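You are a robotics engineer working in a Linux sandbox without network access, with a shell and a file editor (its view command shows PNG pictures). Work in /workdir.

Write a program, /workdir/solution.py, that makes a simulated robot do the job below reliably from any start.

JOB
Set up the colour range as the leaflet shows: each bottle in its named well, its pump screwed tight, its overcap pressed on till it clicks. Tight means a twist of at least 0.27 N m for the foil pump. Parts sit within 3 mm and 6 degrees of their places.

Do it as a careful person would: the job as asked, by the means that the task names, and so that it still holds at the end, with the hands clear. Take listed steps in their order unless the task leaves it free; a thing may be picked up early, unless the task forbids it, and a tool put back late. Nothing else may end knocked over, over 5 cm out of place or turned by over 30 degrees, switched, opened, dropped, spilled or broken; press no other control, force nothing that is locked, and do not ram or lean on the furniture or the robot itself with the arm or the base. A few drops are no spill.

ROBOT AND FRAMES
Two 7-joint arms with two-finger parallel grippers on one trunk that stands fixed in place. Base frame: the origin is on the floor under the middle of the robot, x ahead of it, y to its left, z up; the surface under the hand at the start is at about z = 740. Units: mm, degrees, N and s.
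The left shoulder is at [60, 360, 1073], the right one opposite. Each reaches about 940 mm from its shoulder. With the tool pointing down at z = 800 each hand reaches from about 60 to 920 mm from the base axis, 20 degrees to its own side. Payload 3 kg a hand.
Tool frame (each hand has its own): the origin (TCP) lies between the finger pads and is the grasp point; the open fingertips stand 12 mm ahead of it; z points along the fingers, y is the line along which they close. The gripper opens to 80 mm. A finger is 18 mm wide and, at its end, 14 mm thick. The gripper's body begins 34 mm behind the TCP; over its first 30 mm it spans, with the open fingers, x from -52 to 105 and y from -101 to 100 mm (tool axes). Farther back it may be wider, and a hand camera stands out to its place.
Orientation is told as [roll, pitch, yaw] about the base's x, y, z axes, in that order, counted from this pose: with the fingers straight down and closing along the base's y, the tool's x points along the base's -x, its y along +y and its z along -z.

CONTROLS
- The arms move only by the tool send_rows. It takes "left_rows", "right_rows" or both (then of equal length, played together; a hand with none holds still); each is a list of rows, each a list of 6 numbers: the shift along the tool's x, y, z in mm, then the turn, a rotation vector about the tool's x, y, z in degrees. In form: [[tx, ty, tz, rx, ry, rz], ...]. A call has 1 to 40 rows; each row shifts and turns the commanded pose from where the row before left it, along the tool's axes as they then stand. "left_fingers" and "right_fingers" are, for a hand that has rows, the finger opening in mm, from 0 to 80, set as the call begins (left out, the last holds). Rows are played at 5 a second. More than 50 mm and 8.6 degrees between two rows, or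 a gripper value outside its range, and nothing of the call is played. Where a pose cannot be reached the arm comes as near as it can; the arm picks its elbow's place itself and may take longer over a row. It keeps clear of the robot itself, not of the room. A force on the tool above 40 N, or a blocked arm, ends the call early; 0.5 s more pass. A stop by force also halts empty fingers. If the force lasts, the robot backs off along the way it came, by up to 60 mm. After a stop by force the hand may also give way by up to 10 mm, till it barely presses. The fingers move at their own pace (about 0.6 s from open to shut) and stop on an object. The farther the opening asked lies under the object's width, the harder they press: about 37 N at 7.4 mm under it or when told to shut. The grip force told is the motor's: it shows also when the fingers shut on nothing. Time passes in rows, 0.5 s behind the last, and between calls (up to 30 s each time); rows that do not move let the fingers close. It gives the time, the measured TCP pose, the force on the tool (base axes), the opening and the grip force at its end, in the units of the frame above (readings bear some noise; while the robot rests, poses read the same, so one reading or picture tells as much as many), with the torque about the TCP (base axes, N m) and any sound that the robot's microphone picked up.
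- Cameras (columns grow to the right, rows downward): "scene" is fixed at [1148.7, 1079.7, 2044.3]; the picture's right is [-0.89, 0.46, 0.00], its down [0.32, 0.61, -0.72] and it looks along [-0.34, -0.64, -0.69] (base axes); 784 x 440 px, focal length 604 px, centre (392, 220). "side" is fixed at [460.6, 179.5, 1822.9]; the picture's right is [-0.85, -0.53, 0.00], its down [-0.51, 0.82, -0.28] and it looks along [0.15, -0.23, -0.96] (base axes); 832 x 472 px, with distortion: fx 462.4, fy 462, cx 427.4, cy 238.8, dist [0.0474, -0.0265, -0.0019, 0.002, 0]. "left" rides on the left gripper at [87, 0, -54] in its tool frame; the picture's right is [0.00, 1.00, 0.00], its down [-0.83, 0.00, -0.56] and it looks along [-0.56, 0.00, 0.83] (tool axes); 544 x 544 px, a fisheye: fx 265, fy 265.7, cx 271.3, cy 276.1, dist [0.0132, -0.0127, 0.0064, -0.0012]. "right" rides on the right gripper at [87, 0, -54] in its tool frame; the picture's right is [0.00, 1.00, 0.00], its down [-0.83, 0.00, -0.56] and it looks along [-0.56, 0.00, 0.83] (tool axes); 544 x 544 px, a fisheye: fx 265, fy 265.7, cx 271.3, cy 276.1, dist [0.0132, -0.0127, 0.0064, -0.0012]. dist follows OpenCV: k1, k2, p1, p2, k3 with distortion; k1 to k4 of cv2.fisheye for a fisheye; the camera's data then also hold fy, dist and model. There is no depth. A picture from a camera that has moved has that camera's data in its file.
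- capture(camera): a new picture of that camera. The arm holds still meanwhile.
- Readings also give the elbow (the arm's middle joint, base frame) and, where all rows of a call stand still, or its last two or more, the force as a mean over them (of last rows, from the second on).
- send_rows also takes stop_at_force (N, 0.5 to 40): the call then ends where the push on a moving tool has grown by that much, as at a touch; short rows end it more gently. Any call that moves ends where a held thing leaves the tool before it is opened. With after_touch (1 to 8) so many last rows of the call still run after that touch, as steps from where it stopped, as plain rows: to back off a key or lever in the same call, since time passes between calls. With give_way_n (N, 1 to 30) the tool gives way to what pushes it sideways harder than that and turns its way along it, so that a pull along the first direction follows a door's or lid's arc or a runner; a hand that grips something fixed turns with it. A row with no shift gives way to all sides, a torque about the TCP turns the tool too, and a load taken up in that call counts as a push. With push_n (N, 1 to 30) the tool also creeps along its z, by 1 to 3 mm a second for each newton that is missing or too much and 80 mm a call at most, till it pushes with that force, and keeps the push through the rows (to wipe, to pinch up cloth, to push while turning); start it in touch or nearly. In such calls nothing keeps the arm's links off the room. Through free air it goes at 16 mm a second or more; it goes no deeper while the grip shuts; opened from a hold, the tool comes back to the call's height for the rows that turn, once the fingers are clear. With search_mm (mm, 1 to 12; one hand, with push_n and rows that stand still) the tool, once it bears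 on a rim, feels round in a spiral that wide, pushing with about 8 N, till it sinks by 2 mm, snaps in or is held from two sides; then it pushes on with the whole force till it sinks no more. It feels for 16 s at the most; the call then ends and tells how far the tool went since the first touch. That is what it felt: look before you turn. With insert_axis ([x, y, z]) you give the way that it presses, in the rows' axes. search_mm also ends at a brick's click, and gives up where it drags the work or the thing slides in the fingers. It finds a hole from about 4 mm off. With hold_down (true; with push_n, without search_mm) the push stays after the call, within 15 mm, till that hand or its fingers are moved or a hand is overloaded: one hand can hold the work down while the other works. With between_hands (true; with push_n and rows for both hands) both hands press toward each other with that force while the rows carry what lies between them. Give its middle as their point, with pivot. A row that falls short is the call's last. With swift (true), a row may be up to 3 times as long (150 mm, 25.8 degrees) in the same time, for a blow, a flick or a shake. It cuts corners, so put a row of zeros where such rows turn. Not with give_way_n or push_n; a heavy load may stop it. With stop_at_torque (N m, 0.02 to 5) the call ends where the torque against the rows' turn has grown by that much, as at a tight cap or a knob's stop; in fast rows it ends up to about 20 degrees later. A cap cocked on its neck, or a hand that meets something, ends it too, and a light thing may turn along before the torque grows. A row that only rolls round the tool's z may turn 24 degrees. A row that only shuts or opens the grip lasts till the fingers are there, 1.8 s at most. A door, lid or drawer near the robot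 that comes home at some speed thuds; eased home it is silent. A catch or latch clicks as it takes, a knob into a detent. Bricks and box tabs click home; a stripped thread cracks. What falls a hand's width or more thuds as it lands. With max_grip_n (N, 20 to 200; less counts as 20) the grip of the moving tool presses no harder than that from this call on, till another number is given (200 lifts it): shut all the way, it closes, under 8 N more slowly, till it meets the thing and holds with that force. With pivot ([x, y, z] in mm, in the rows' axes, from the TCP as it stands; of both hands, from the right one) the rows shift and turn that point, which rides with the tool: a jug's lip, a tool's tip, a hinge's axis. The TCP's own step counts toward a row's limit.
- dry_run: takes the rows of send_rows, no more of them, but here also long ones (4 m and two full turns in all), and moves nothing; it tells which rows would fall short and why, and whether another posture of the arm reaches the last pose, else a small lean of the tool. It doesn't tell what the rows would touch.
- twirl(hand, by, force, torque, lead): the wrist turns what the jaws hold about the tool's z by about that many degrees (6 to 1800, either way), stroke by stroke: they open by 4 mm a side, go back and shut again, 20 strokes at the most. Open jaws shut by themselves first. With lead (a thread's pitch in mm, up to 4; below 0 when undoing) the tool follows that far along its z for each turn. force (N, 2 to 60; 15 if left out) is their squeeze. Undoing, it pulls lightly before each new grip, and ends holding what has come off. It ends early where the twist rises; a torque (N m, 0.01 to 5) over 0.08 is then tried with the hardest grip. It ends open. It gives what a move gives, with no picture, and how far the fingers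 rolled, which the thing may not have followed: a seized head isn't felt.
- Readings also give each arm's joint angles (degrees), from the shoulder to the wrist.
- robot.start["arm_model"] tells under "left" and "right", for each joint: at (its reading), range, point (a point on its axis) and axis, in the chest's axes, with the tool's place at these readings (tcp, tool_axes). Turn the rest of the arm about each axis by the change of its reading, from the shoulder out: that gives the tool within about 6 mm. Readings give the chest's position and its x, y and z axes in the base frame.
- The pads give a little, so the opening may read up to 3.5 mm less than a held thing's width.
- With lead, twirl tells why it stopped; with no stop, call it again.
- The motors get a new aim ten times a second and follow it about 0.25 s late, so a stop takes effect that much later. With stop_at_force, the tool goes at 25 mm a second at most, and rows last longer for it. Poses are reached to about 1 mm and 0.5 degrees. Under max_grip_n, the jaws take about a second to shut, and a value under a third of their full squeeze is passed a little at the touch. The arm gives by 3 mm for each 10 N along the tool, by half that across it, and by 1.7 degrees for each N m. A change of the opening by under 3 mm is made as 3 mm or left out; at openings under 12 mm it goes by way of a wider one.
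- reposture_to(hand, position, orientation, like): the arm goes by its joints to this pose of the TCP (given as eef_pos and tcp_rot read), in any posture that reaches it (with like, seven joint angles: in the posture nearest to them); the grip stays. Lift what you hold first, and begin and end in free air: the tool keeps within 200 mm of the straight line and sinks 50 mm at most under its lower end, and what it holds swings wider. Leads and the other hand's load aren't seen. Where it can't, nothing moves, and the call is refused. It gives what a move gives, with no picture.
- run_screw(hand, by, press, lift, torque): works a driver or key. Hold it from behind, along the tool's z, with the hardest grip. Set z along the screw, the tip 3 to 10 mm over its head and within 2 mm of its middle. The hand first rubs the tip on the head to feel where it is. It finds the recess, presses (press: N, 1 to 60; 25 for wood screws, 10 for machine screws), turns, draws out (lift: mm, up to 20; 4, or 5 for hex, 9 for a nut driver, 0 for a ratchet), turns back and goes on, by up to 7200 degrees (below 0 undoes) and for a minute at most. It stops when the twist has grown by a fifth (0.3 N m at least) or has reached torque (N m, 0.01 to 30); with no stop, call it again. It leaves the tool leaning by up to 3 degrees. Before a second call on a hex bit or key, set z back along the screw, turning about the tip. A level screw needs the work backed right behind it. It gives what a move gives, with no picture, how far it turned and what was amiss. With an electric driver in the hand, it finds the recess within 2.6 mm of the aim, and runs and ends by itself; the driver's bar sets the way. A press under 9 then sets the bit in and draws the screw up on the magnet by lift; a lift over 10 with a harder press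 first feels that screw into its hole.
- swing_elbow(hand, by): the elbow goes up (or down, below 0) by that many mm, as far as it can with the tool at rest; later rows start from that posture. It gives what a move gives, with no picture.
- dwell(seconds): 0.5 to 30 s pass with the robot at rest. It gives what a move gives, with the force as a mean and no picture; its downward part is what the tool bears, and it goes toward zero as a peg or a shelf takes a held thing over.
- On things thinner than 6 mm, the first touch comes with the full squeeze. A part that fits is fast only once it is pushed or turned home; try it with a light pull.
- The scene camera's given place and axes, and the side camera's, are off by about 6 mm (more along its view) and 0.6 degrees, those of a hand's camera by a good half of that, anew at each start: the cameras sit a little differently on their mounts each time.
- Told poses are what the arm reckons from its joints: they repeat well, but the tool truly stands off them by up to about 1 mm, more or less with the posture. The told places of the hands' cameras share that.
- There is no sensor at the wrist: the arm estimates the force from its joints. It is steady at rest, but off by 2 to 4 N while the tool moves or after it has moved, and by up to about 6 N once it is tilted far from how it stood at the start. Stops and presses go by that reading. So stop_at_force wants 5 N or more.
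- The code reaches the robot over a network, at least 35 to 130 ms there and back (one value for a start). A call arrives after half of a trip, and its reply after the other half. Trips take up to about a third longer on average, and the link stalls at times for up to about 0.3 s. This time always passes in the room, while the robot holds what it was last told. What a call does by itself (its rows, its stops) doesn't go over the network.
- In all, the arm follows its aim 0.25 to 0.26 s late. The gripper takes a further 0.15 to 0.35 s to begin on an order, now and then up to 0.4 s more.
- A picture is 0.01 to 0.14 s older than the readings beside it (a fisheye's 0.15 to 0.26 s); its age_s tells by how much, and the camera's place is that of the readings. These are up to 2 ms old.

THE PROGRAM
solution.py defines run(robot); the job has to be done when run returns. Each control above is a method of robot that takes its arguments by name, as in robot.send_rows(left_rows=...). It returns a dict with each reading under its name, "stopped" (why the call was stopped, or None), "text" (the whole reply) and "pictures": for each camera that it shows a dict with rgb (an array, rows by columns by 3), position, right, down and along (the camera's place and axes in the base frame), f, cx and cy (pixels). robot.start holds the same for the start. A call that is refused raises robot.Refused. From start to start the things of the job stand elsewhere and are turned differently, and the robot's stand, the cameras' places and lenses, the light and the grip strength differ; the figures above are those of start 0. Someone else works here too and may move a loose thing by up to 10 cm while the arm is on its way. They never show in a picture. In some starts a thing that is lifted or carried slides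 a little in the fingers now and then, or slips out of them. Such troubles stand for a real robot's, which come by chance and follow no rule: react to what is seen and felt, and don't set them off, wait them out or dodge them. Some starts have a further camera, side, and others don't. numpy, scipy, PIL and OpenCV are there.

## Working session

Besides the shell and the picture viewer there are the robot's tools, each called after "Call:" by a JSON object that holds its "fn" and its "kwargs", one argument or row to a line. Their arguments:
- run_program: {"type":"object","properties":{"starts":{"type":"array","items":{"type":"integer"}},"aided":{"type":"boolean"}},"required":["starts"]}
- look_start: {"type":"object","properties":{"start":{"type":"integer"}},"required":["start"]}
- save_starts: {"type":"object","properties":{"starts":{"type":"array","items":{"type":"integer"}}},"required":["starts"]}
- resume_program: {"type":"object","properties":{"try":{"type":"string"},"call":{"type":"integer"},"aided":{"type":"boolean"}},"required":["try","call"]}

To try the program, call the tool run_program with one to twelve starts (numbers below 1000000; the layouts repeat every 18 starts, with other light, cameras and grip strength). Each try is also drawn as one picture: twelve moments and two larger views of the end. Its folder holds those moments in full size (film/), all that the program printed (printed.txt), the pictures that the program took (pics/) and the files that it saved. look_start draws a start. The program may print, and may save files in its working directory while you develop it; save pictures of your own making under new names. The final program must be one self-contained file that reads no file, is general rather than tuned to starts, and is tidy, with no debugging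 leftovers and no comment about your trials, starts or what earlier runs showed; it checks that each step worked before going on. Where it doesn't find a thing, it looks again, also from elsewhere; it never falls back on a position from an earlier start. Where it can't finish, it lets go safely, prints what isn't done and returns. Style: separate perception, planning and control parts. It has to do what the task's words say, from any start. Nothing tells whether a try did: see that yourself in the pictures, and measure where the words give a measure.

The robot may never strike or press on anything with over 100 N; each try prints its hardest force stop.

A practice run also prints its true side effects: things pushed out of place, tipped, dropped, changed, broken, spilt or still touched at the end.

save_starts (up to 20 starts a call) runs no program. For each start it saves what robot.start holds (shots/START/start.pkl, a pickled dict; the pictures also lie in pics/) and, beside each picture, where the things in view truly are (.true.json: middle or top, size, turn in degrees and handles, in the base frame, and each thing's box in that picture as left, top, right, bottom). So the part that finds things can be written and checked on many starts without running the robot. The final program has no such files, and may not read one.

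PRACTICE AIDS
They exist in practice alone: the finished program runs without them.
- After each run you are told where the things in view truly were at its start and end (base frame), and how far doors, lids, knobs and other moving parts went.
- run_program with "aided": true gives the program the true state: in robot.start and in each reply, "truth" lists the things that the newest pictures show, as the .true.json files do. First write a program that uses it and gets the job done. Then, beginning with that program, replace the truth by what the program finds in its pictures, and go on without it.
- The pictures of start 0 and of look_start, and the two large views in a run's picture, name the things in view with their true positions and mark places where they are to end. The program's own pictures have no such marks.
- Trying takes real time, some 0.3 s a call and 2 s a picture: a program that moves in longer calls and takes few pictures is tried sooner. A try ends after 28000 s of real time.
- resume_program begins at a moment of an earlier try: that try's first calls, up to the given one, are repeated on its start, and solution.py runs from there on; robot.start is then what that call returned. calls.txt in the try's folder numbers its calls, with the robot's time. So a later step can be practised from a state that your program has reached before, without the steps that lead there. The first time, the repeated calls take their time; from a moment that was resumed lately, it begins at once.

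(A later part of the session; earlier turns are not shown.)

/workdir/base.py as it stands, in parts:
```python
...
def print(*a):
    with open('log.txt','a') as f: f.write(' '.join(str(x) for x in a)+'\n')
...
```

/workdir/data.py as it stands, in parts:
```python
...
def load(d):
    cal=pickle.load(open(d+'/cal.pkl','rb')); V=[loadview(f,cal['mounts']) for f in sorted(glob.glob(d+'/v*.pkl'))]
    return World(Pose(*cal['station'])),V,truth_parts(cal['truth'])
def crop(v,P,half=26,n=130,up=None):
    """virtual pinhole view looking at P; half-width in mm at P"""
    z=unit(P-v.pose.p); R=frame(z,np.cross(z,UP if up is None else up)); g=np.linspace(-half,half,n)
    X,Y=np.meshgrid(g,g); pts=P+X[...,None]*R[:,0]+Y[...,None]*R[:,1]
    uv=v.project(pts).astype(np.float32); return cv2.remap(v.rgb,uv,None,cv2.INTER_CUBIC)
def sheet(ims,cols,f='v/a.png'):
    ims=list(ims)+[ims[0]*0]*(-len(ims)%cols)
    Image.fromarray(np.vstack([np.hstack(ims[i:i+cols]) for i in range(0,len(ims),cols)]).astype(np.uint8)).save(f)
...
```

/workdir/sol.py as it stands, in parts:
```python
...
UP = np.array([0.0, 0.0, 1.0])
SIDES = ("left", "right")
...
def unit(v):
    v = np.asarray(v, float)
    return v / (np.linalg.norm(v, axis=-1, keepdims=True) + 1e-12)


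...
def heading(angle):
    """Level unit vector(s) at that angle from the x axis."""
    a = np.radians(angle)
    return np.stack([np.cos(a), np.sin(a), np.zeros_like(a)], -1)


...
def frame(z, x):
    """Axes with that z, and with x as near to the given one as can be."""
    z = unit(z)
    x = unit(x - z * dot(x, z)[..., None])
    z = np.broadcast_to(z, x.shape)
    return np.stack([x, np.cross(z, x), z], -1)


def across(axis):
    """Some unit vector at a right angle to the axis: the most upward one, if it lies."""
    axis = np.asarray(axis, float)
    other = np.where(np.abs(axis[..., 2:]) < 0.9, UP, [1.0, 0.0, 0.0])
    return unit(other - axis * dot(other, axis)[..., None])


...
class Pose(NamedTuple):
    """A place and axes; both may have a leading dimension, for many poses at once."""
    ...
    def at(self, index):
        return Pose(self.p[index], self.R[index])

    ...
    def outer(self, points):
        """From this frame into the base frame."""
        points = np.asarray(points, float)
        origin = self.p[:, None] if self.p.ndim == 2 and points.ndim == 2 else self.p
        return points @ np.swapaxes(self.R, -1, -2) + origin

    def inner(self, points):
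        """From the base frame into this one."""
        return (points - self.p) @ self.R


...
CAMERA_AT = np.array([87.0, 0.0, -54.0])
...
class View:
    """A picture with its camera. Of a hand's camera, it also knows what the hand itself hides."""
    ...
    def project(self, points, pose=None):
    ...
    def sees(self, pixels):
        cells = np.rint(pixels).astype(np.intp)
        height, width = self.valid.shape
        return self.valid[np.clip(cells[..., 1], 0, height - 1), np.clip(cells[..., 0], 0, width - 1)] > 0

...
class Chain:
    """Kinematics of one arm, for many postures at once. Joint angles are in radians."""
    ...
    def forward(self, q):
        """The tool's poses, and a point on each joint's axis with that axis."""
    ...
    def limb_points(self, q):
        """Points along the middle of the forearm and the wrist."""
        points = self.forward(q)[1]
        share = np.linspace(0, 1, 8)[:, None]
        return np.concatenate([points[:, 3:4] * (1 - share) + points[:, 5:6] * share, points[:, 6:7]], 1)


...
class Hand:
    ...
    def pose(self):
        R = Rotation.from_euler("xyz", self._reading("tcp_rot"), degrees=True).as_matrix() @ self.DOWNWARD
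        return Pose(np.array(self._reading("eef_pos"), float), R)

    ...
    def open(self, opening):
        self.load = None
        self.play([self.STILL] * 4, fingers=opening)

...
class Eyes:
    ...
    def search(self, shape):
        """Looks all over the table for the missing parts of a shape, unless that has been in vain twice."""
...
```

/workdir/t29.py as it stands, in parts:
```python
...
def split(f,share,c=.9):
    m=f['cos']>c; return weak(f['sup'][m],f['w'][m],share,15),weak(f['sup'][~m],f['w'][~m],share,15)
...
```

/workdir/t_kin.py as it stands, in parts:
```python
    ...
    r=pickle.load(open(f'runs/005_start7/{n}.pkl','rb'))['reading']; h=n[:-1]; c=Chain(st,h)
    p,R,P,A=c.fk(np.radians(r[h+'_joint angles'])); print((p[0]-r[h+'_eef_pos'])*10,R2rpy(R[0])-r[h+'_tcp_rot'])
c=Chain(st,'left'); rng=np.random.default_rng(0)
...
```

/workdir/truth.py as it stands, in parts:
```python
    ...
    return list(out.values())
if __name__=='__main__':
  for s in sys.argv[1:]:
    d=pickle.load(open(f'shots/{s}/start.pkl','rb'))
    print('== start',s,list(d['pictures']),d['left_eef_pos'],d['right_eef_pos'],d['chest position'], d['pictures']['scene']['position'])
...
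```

```bash
cd /workdir; cat data.py | head -50; cat > t44.py <<'E'
from data import *
import glob,json,sys,re
def pview(f):
    r=json.load(open(f[:-4]+'.json')); r['rgb']=np.array(Image.open(f).convert('RGB')); return View(r)
def pics(d): return sorted(glob.glob(d+'/pics/*.png'),key=lambda f:int(re.search(r'/(\d+)_[a-z]+\.png',f).group(1)))
if __name__=='__main__':
    d='runs/036_start1012'; ims=[]; P=np.array([655,95,870.])
    for f in pics(d):
        n=int(re.search(r'/(\d+)_[a-z]+\.png',f).group(1))
        if n<700: continue
        v=pview(f); px=v.project(P); dist=np.linalg.norm(P-v.pose.p)
        if not v.sees(px): continue
        h=int(265*75/dist); im=cv2.getRectSubPix(v.rgb,(2*h,2*h),tuple(map(float,px))); im=cv2.resize(im,(180,180))
        for z in (760,900):
            q=(v.project(np.array([655.5,98.5,z]))-px)*90/h+90; cv2.circle(im,tuple(int(x) for x in q),2,(255,0,0),-1)
        cv2.putText(im,f.split('/')[-1][:-4],(2,12),0,.45,(255,255,0),1); ims.append(im)
    print(len(ims)); sheet(ims,7)
E
python t44.py
```

```text
from sol import *
import pickle,glob,time
from PIL import Image
np.set_printoptions(precision=1,suppress=True,linewidth=200)
SH={'display bottle':BOTTLE,'foil pump':PUMP,'pump overcap':CAP}
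def truth_parts(T):
    out=[];nb=0
    for t in T:
        shape=SH.get(t['name'])
        if shape is None: continue
        c=np.array(t['centre'],float)+[0,0,.5]; axis=UP.copy() if t['tilt']<45 else -heading(t['yaw']) if shape is CAP else heading(90.*round(t['yaw']/90)%180*-1+90+(t['yaw']+45)%90-45)
        out.append(Part(shape,c-axis*(-36 if shape is PUMP else shape.top/2),axis))
        if shape is BOTTLE: out[-1].colour=WELL_NAMES[nb%5]; nb+=1
    return out
def loadview(f,mounts=None):
    r=pickle.load(open(f,'rb')); r['rgb']=np.array(Image.open(f[:-4]+'.png')); v=View(r,Pose(*r['tool']),r['width'])
    v.pose=v.mounted((mounts or r['mounts'])[r['side']]); v.rec=r; v.tag=r['tag']; v.side=r['side']; return v
def load(d):
    cal=pickle.load(open(d+'/cal.pkl','rb')); V=[loadview(f,cal['mounts']) for f in sorted(glob.glob(d+'/v*.pkl'))]
    return World(Pose(*cal['station'])),V,truth_parts(cal['truth'])
def crop(v,P,half=26,n=130,up=None):
    """virtual pinhole view looking at P; half-width in mm at P"""
    z=unit(P-v.pose.p); R=frame(z,np.cross(z,UP if up is None else up)); g=np.linspace(-half,half,n)
    X,Y=np.meshgrid(g,g); pts=P+X[...,None]*R[:,0]+Y[...,None]*R[:,1]
    uv=v.project(pts).astype(np.float32); return cv2.remap(v.rgb,uv,None,cv2.INTER_CUBIC)
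def sheet(ims,cols,f='v/a.png'):
    ims=list(ims)+[ims[0]*0]*(-len(ims)%cols)
    Image.fromarray(np.vstack([np.hstack(ims[i:i+cols]) for i in range(0,len(ims),cols)]).astype(np.uint8)).save(f)
RUNS=sorted(glob.glob('runs/019_start*'))
def overlay(v,part,half=80,n=400,spacing=3,gain=1.5,centre=None,up=None):
    P=part.middle if centre is None else centre
    z=unit(P-v.pose.p); R=frame(z,np.cross(z,UP if up is None else up)); im=crop(v,P,half,n,up).astype(float); im=np.clip((im-np.median(im))*gain+110,0,255).astype(np.uint8)
    pts,_,w=contour(part,v.pose.p,spacing); w=w[None]; q=(pts-v.pose.p)@R; q=q[:,:2]/q[:,2:]*np.linalg.norm(P-v.pose.p)
    for (x,y),k in zip((q+half)/(2*half)*(n-1),w[0]):
        if k>0.05: cv2.circle(im,(int(round(x)),int(round(y))),1,(255,0,0) if k>0.7 else (0,255,0),-1)
    return im
def tparts(T):
    """true parts; axis from tilt/yaw only for upright or lying ones"""
    out=[]
    for t in T:
        shape=SH.get(t['name'])
        if shape is None: continue
        c=np.array(t['centre'],float); z=t['foot_top_z']
        if t['tilt']<20:
            foot=np.array([c[0],c[1],c[2]+{BOTTLE:-62,PUMP:36,CAP:-14}[shape]]); p=Part(shape,foot)
        else: p=truth_parts([t])[0]
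        p.t=t; out.append(p)
    return out
def views(d,nums): return [loadview(f'{d}/v{n:03d}.pkl') for n in nums]
def nearest(v,shape,P=None):
33
```

View /workdir/v/a.png

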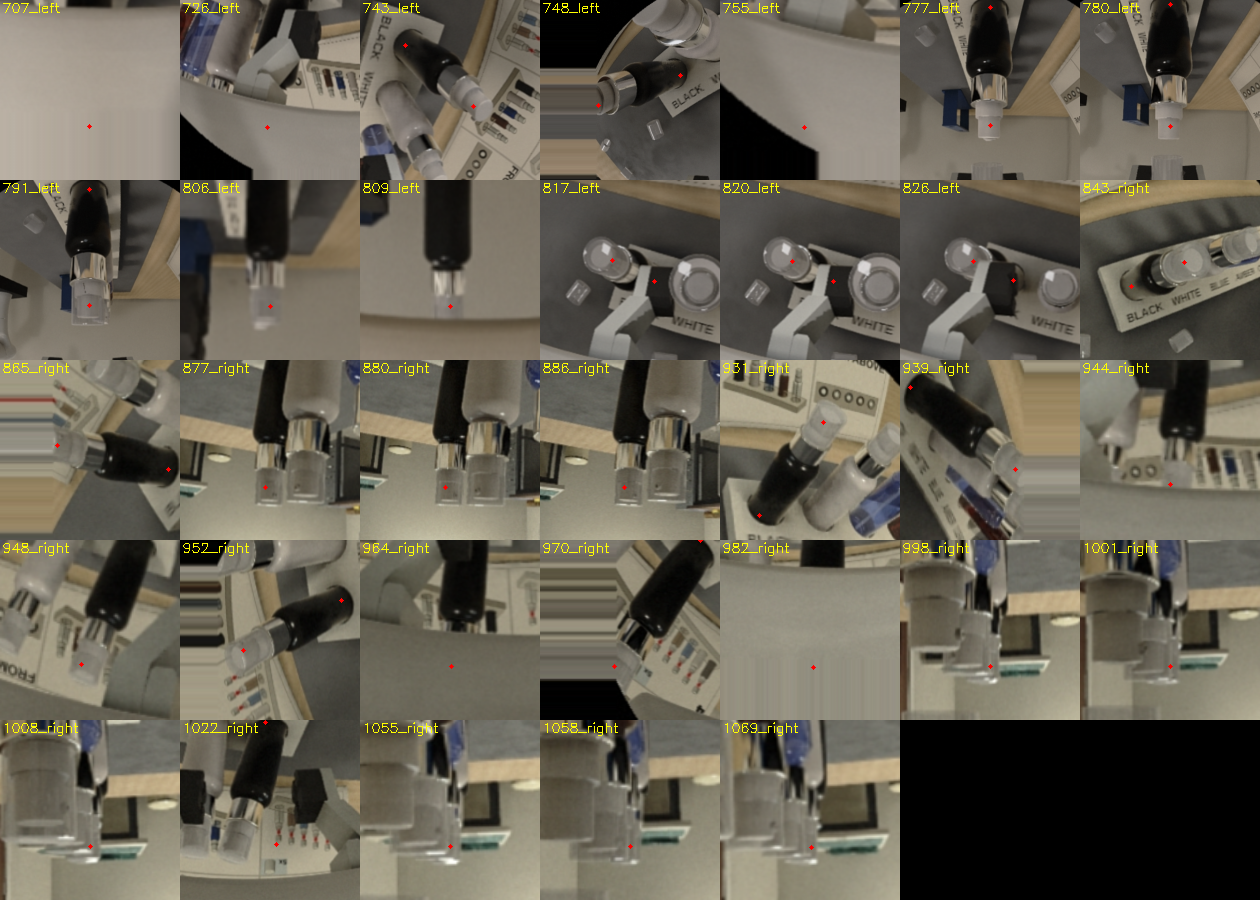

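```bash
cd /workdir; cat > t45.py <<'E'
from t44 import *
d='runs/036_start1012'; ims=[]
CR=np.array([[0,1,0],[-0.83,0,-0.56],[-0.56,0,0.83]]).T; CR=Rotation.from_matrix(CR).as_matrix()
def tool(v): R=v.told.R@CR.T; return Pose(v.told.p-R@CAMERA_AT,R)
stack=np.array([[655.5,98.5,z] for z in (860,880,900,915)])
if __name__=='__main__':
  for f in pics(d):
    n=int(re.search(r'/(\d+)_[a-z]+\.png',f).group(1))
    if 1005<n<1050:
        v=pview(f); t=tool(v); print(n,f[-9:-4],t.p,'z',t.R[:,2].round(2).tolist(),'x',t.R[:,0].round(2).tolist(),'stack in tool',t.inner(stack)[[0,3]].tolist().__repr__()[:0],t.inner(stack)[0],t.inner(stack)[3]); ims.append(cv2.resize(v.rgb,(400,400)))
  sheet(ims[:6],3)
E
python t45.py; awk '$1>935 && $1<975' runs/036_start1012/calls.txt | tr '\n' ';'
```

```text
1008 right [654.  -97.1 951.4] z [0.18, 0.69, -0.71] x [-0.18, -0.68, -0.71] stack in tool  [-68.8  48.7 198.8] [-107.8   48.6  160. ]
1022 right [561.4  55.4 924.8] z [0.0, 0.0, -1.0] x [-0.98, -0.19, -0.0] stack in tool  [-100.3   24.7   65.2] [-100.5   24.7   10.2]
1025 right [562.2  55.1 796. ] z [0.0, 0.0, -1.0] x [-0.98, -0.2, -0.0] stack in tool  [-100.4   23.3  -63.8] [-100.5   23.3 -118.8]
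1033 right [478.4 220.6 784.2] z [0.0, 0.0, -1.0] x [-0.71, -0.71, -0.0] stack in tool  [ -38.8 -211.6  -75.9] [ -39.  -211.5 -130.9]
1036 right [478.8 220.4 781.2] z [0.0, 0.0, -1.0] x [-0.71, -0.71, -0.0] stack in tool  [ -38.6 -211.2  -78.9] [ -38.8 -211.1 -133.9]
1044 right [483.3 217.5 933.3] z [-0.5, 0.5, -0.71] x [-0.5, 0.5, 0.7] stack in tool  [-197.9   38.   -92.8] [-159.2   37.9 -131.8]
1047 right [482.3 218.  797.1] z [-0.5, 0.5, -0.71] x [-0.5, 0.5, 0.7] stack in tool  [-102.8   38.3 -190.3] [ -64.1   38.3 -229.4]
936 1441.0 s dwell;937 1441.1 s capture;938 1442.5 s send_rows;939 1443.6 s dwell;940 1443.7 s capture;941 1444.7 s send_rows;942 1447.1 s send_rows;943 1448.0 s send_rows;944 1449.8 s send_rows;945 1451.2 s send_rows;946 1452.3 s dwell;947 1452.5 s capture;948 1452.8 s dry_run;949 1453.6 s send_rows;950 1455.7 s send_rows;951 1456.7 s send_rows;952 1458.2 s send_rows;953 1459.5 s send_rows;954 1460.5 s send_rows;955 1461.5 s send_rows;956 1462.9 s send_rows;957 1470.9 s dry_run;958 1473.7 s send_rows;959 1474.8 s dwell;960 1475.0 s capture;961 1477.9 s send_rows;962 1479.0 s dwell;963 1479.2 s capture;964 1480.1 s send_rows;965 1482.1 s send_rows;966 1484.2 s send_rows;967 1485.3 s send_rows;968 1485.7 s dry_run;969 1488.9 s send_rows;970 1490.0 s dwell;971 1490.1 s capture;972 1491.2 s send_rows;973 1492.3 s dwell;974 1492.5 s capture;
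```

View /workdir/v/a.png

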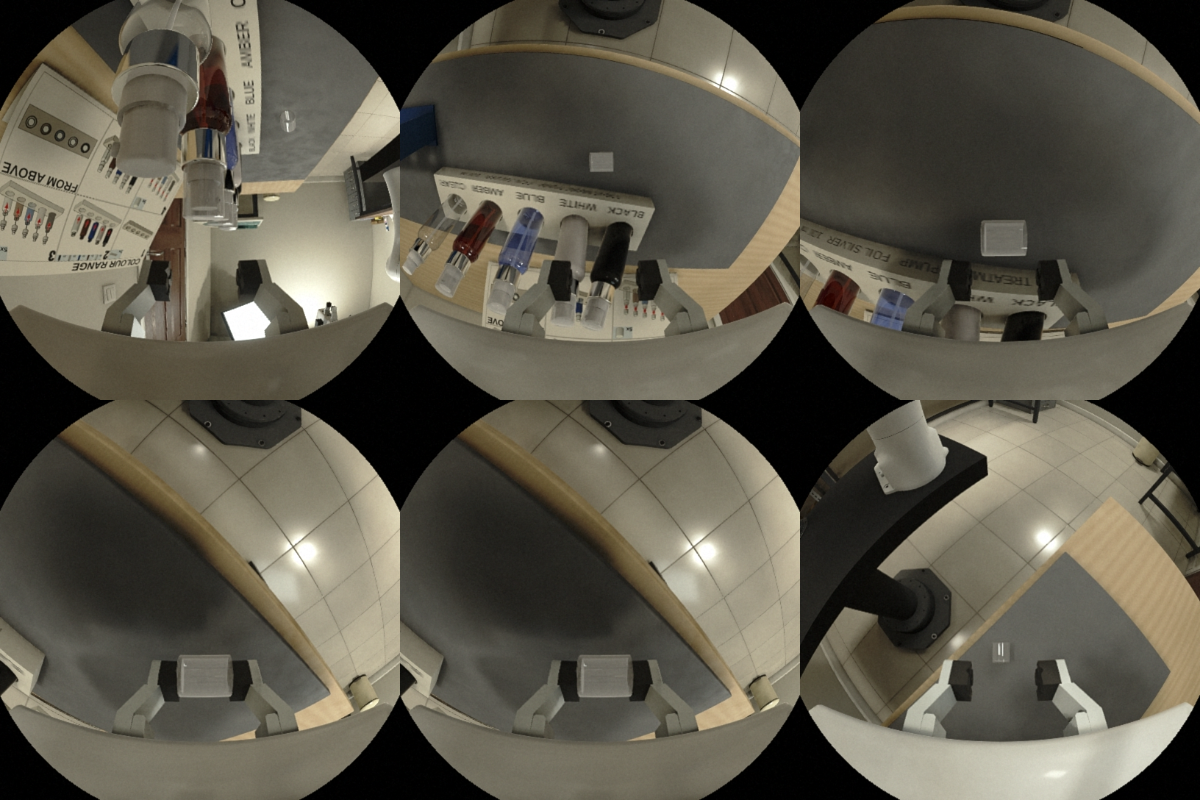

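```bash
cd /workdir; sed -i 's/if 1005<n<1050/if int(sys.argv[1])<n<int(sys.argv[2])/; s/sheet(ims\[:6\],3)/sheet(ims[-9:],3)/' t45.py; python t45.py 950 1002; awk '$1>895 && $1<940' runs/036_start1012/calls.txt | tr '\n' ';'
```

```text
952 right [483.4 145.9 966.9] z [-0.0, -0.07, -1.0] x [0.0, -1.0, 0.07] stack in tool  [  40.4 -172.1  109.7] [  44.2 -172.    54.8]
958 right [468.  151.1 864.6] z [-0.21, 0.45, -0.87] x [-0.36, 0.79, 0.5] stack in tool  [-111.8  147.9  -59.7] [ -84.4  147.7 -107.3]
964 right [462.9 150.6 886.4] z [0.04, 0.0, -1.0] x [-1.0, -0.0, -0.04] stack in tool  [-191.2  -52.5   34.8] [-193.6  -52.4  -20.2]
970 right [465.1 145.9 886.3] z [0.01, 0.04, -1.0] x [-0.42, -0.91, -0.04] stack in tool  [ -36.4 -192.7   27. ] [ -38.5 -192.5  -28. ]
976 right [444.6 154.5 852.5] z [0.1, -0.02, -0.99] x [0.98, -0.19, 0.1] stack in tool  [217.3  14.4  14.5] [222.9  14.7 -40.2]
982 right [491.7 146.1 851.6] z [-0.1, 0.02, -0.99] x [-0.98, 0.19, 0.1] stack in tool  [-168.2  -15.3  -25.6] [-162.6  -15.4  -80.3]
987 right [472.3 150.9 936.3] z [-0.69, 0.14, -0.71] x [-0.7, 0.13, 0.71] stack in tool  [-188.3  -16.8  -79.9] [-149.5  -16.4 -118.9]
990 right [471.5 150.3 796.4] z [-0.69, 0.14, -0.71] x [-0.7, 0.13, 0.71] stack in tool  [ -90.   -15.3 -179.6] [ -51.2  -15.  -218.5]
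998 right [652.1 -98.3 948. ] z [0.18, 0.68, -0.71] x [-0.19, -0.69, -0.7] stack in tool  [-73.7  48.5 196.7] [-112.4   48.6  157.6]
1001 right [652.8 -97.9 942.2] z [0.18, 0.69, -0.71] x [-0.18, -0.68, -0.71] stack in tool  [-76.3  47.6 193.1] [-115.3   47.5  154.3]
896 1384.9 s dwell;897 1385.0 s capture;898 1385.4 s dry_run;899 1386.8 s send_rows;900 1389.5 s send_rows;901 1390.7 s send_rows;902 1391.8 s dwell;903 1392.0 s capture;904 1392.3 s dry_run;905 1393.3 s send_rows;906 1395.8 s send_rows;907 1397.0 s send_rows;908 1398.1 s dwell;909 1398.2 s capture;910 1399.0 s dry_run;911 1400.0 s send_rows;912 1403.4 s send_rows;913 1405.1 s send_rows;914 1406.2 s dwell;915 1406.3 s capture;916 1406.7 s dry_run;917 1408.1 s send_rows;918 1413.8 s send_rows;919 1415.4 s send_rows;920 1416.5 s dwell;921 1416.7 s capture;922 1417.5 s dry_run;923 1418.9 s send_rows;924 1421.0 s send_rows;925 1422.1 s dwell;926 1422.2 s capture;927 1425.4 s send_rows;928 1426.5 s dwell;929 1426.6 s capture;930 1427.6 s send_rows;931 1429.6 s send_rows;932 1431.8 s send_rows;933 1432.8 s send_rows;934 1433.2 s dry_run;935 1439.8 s send_rows;936 1441.0 s dwell;937 1441.1 s capture;938 1442.5 s send_rows;939 1443.6 s dwell;
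```

View /workdir/v/a.png

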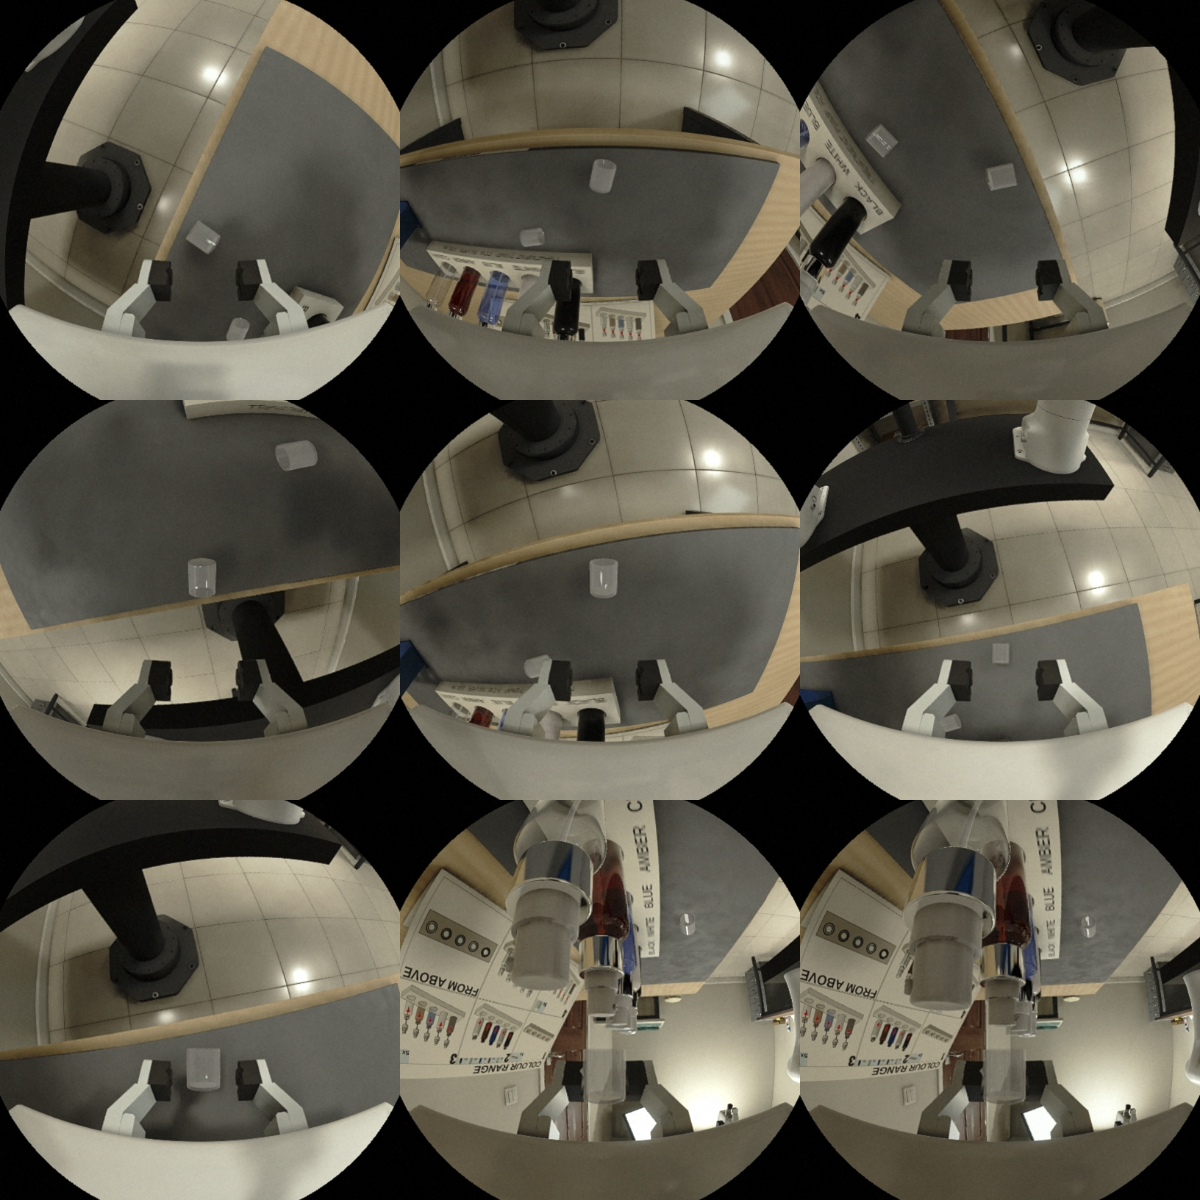

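```bash
cd /workdir; cat > t46.py <<'E'
from data import *
ims=[]
for s in (0,3,4,7,9,12,13,15,16,17):
    st=pickle.load(open(f'shots/{s}/start.pkl','rb'))
    for cam in ('scene','side'):
        if cam not in st['pictures']: continue
        v=View(st['pictures'][cam])
        for side in SIDES:
            ch=Chain(st,side); q=np.radians(st[side+'_joint angles'])[None]; tool,P,A=ch.forward(q); tool=tool.at(0); P=P[0]; A=A[0]
            C=(P[5]+tool.outer([0,0,-200]))/2
            if not v.sees(v.project(np.array([C,C+110*UP,P[5]+130*A[5],P[5]-130*A[5]]))).all(): continue
            half,n=230,300; im=crop(v,C,half,n).copy(); z=unit(C-v.pose.p); R=frame(z,np.cross(z,UP))
            def put(pts,col):
                u=(np.array(pts,float)-v.pose.p)@R; u=u[:,:2]/u[:,2:]*np.linalg.norm(C-v.pose.p)
                for x,y in (u+half)/(2*half)*(n-1): cv2.circle(im,(int(round(x)),int(round(y))),1,col,-1)
            ring=heading(np.arange(0,360,15.))
            for zz in (-180,-290): put(tool.outer(46*ring+zz*UP),(255,0,0))
            F=frame(A[5],across(A[5]))
            put(P[5]+130*A[5]+45*ring@F.T,(0,200,0)); put(P[5]-56*A[5]+45*ring@F.T,(0,0,255)); put(ch.limb_points(q)[0],(255,160,0))
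            ims.append(im)
print(len(ims)); sheet(ims[:12],4)
E
python t46.py
```

```text
12
```

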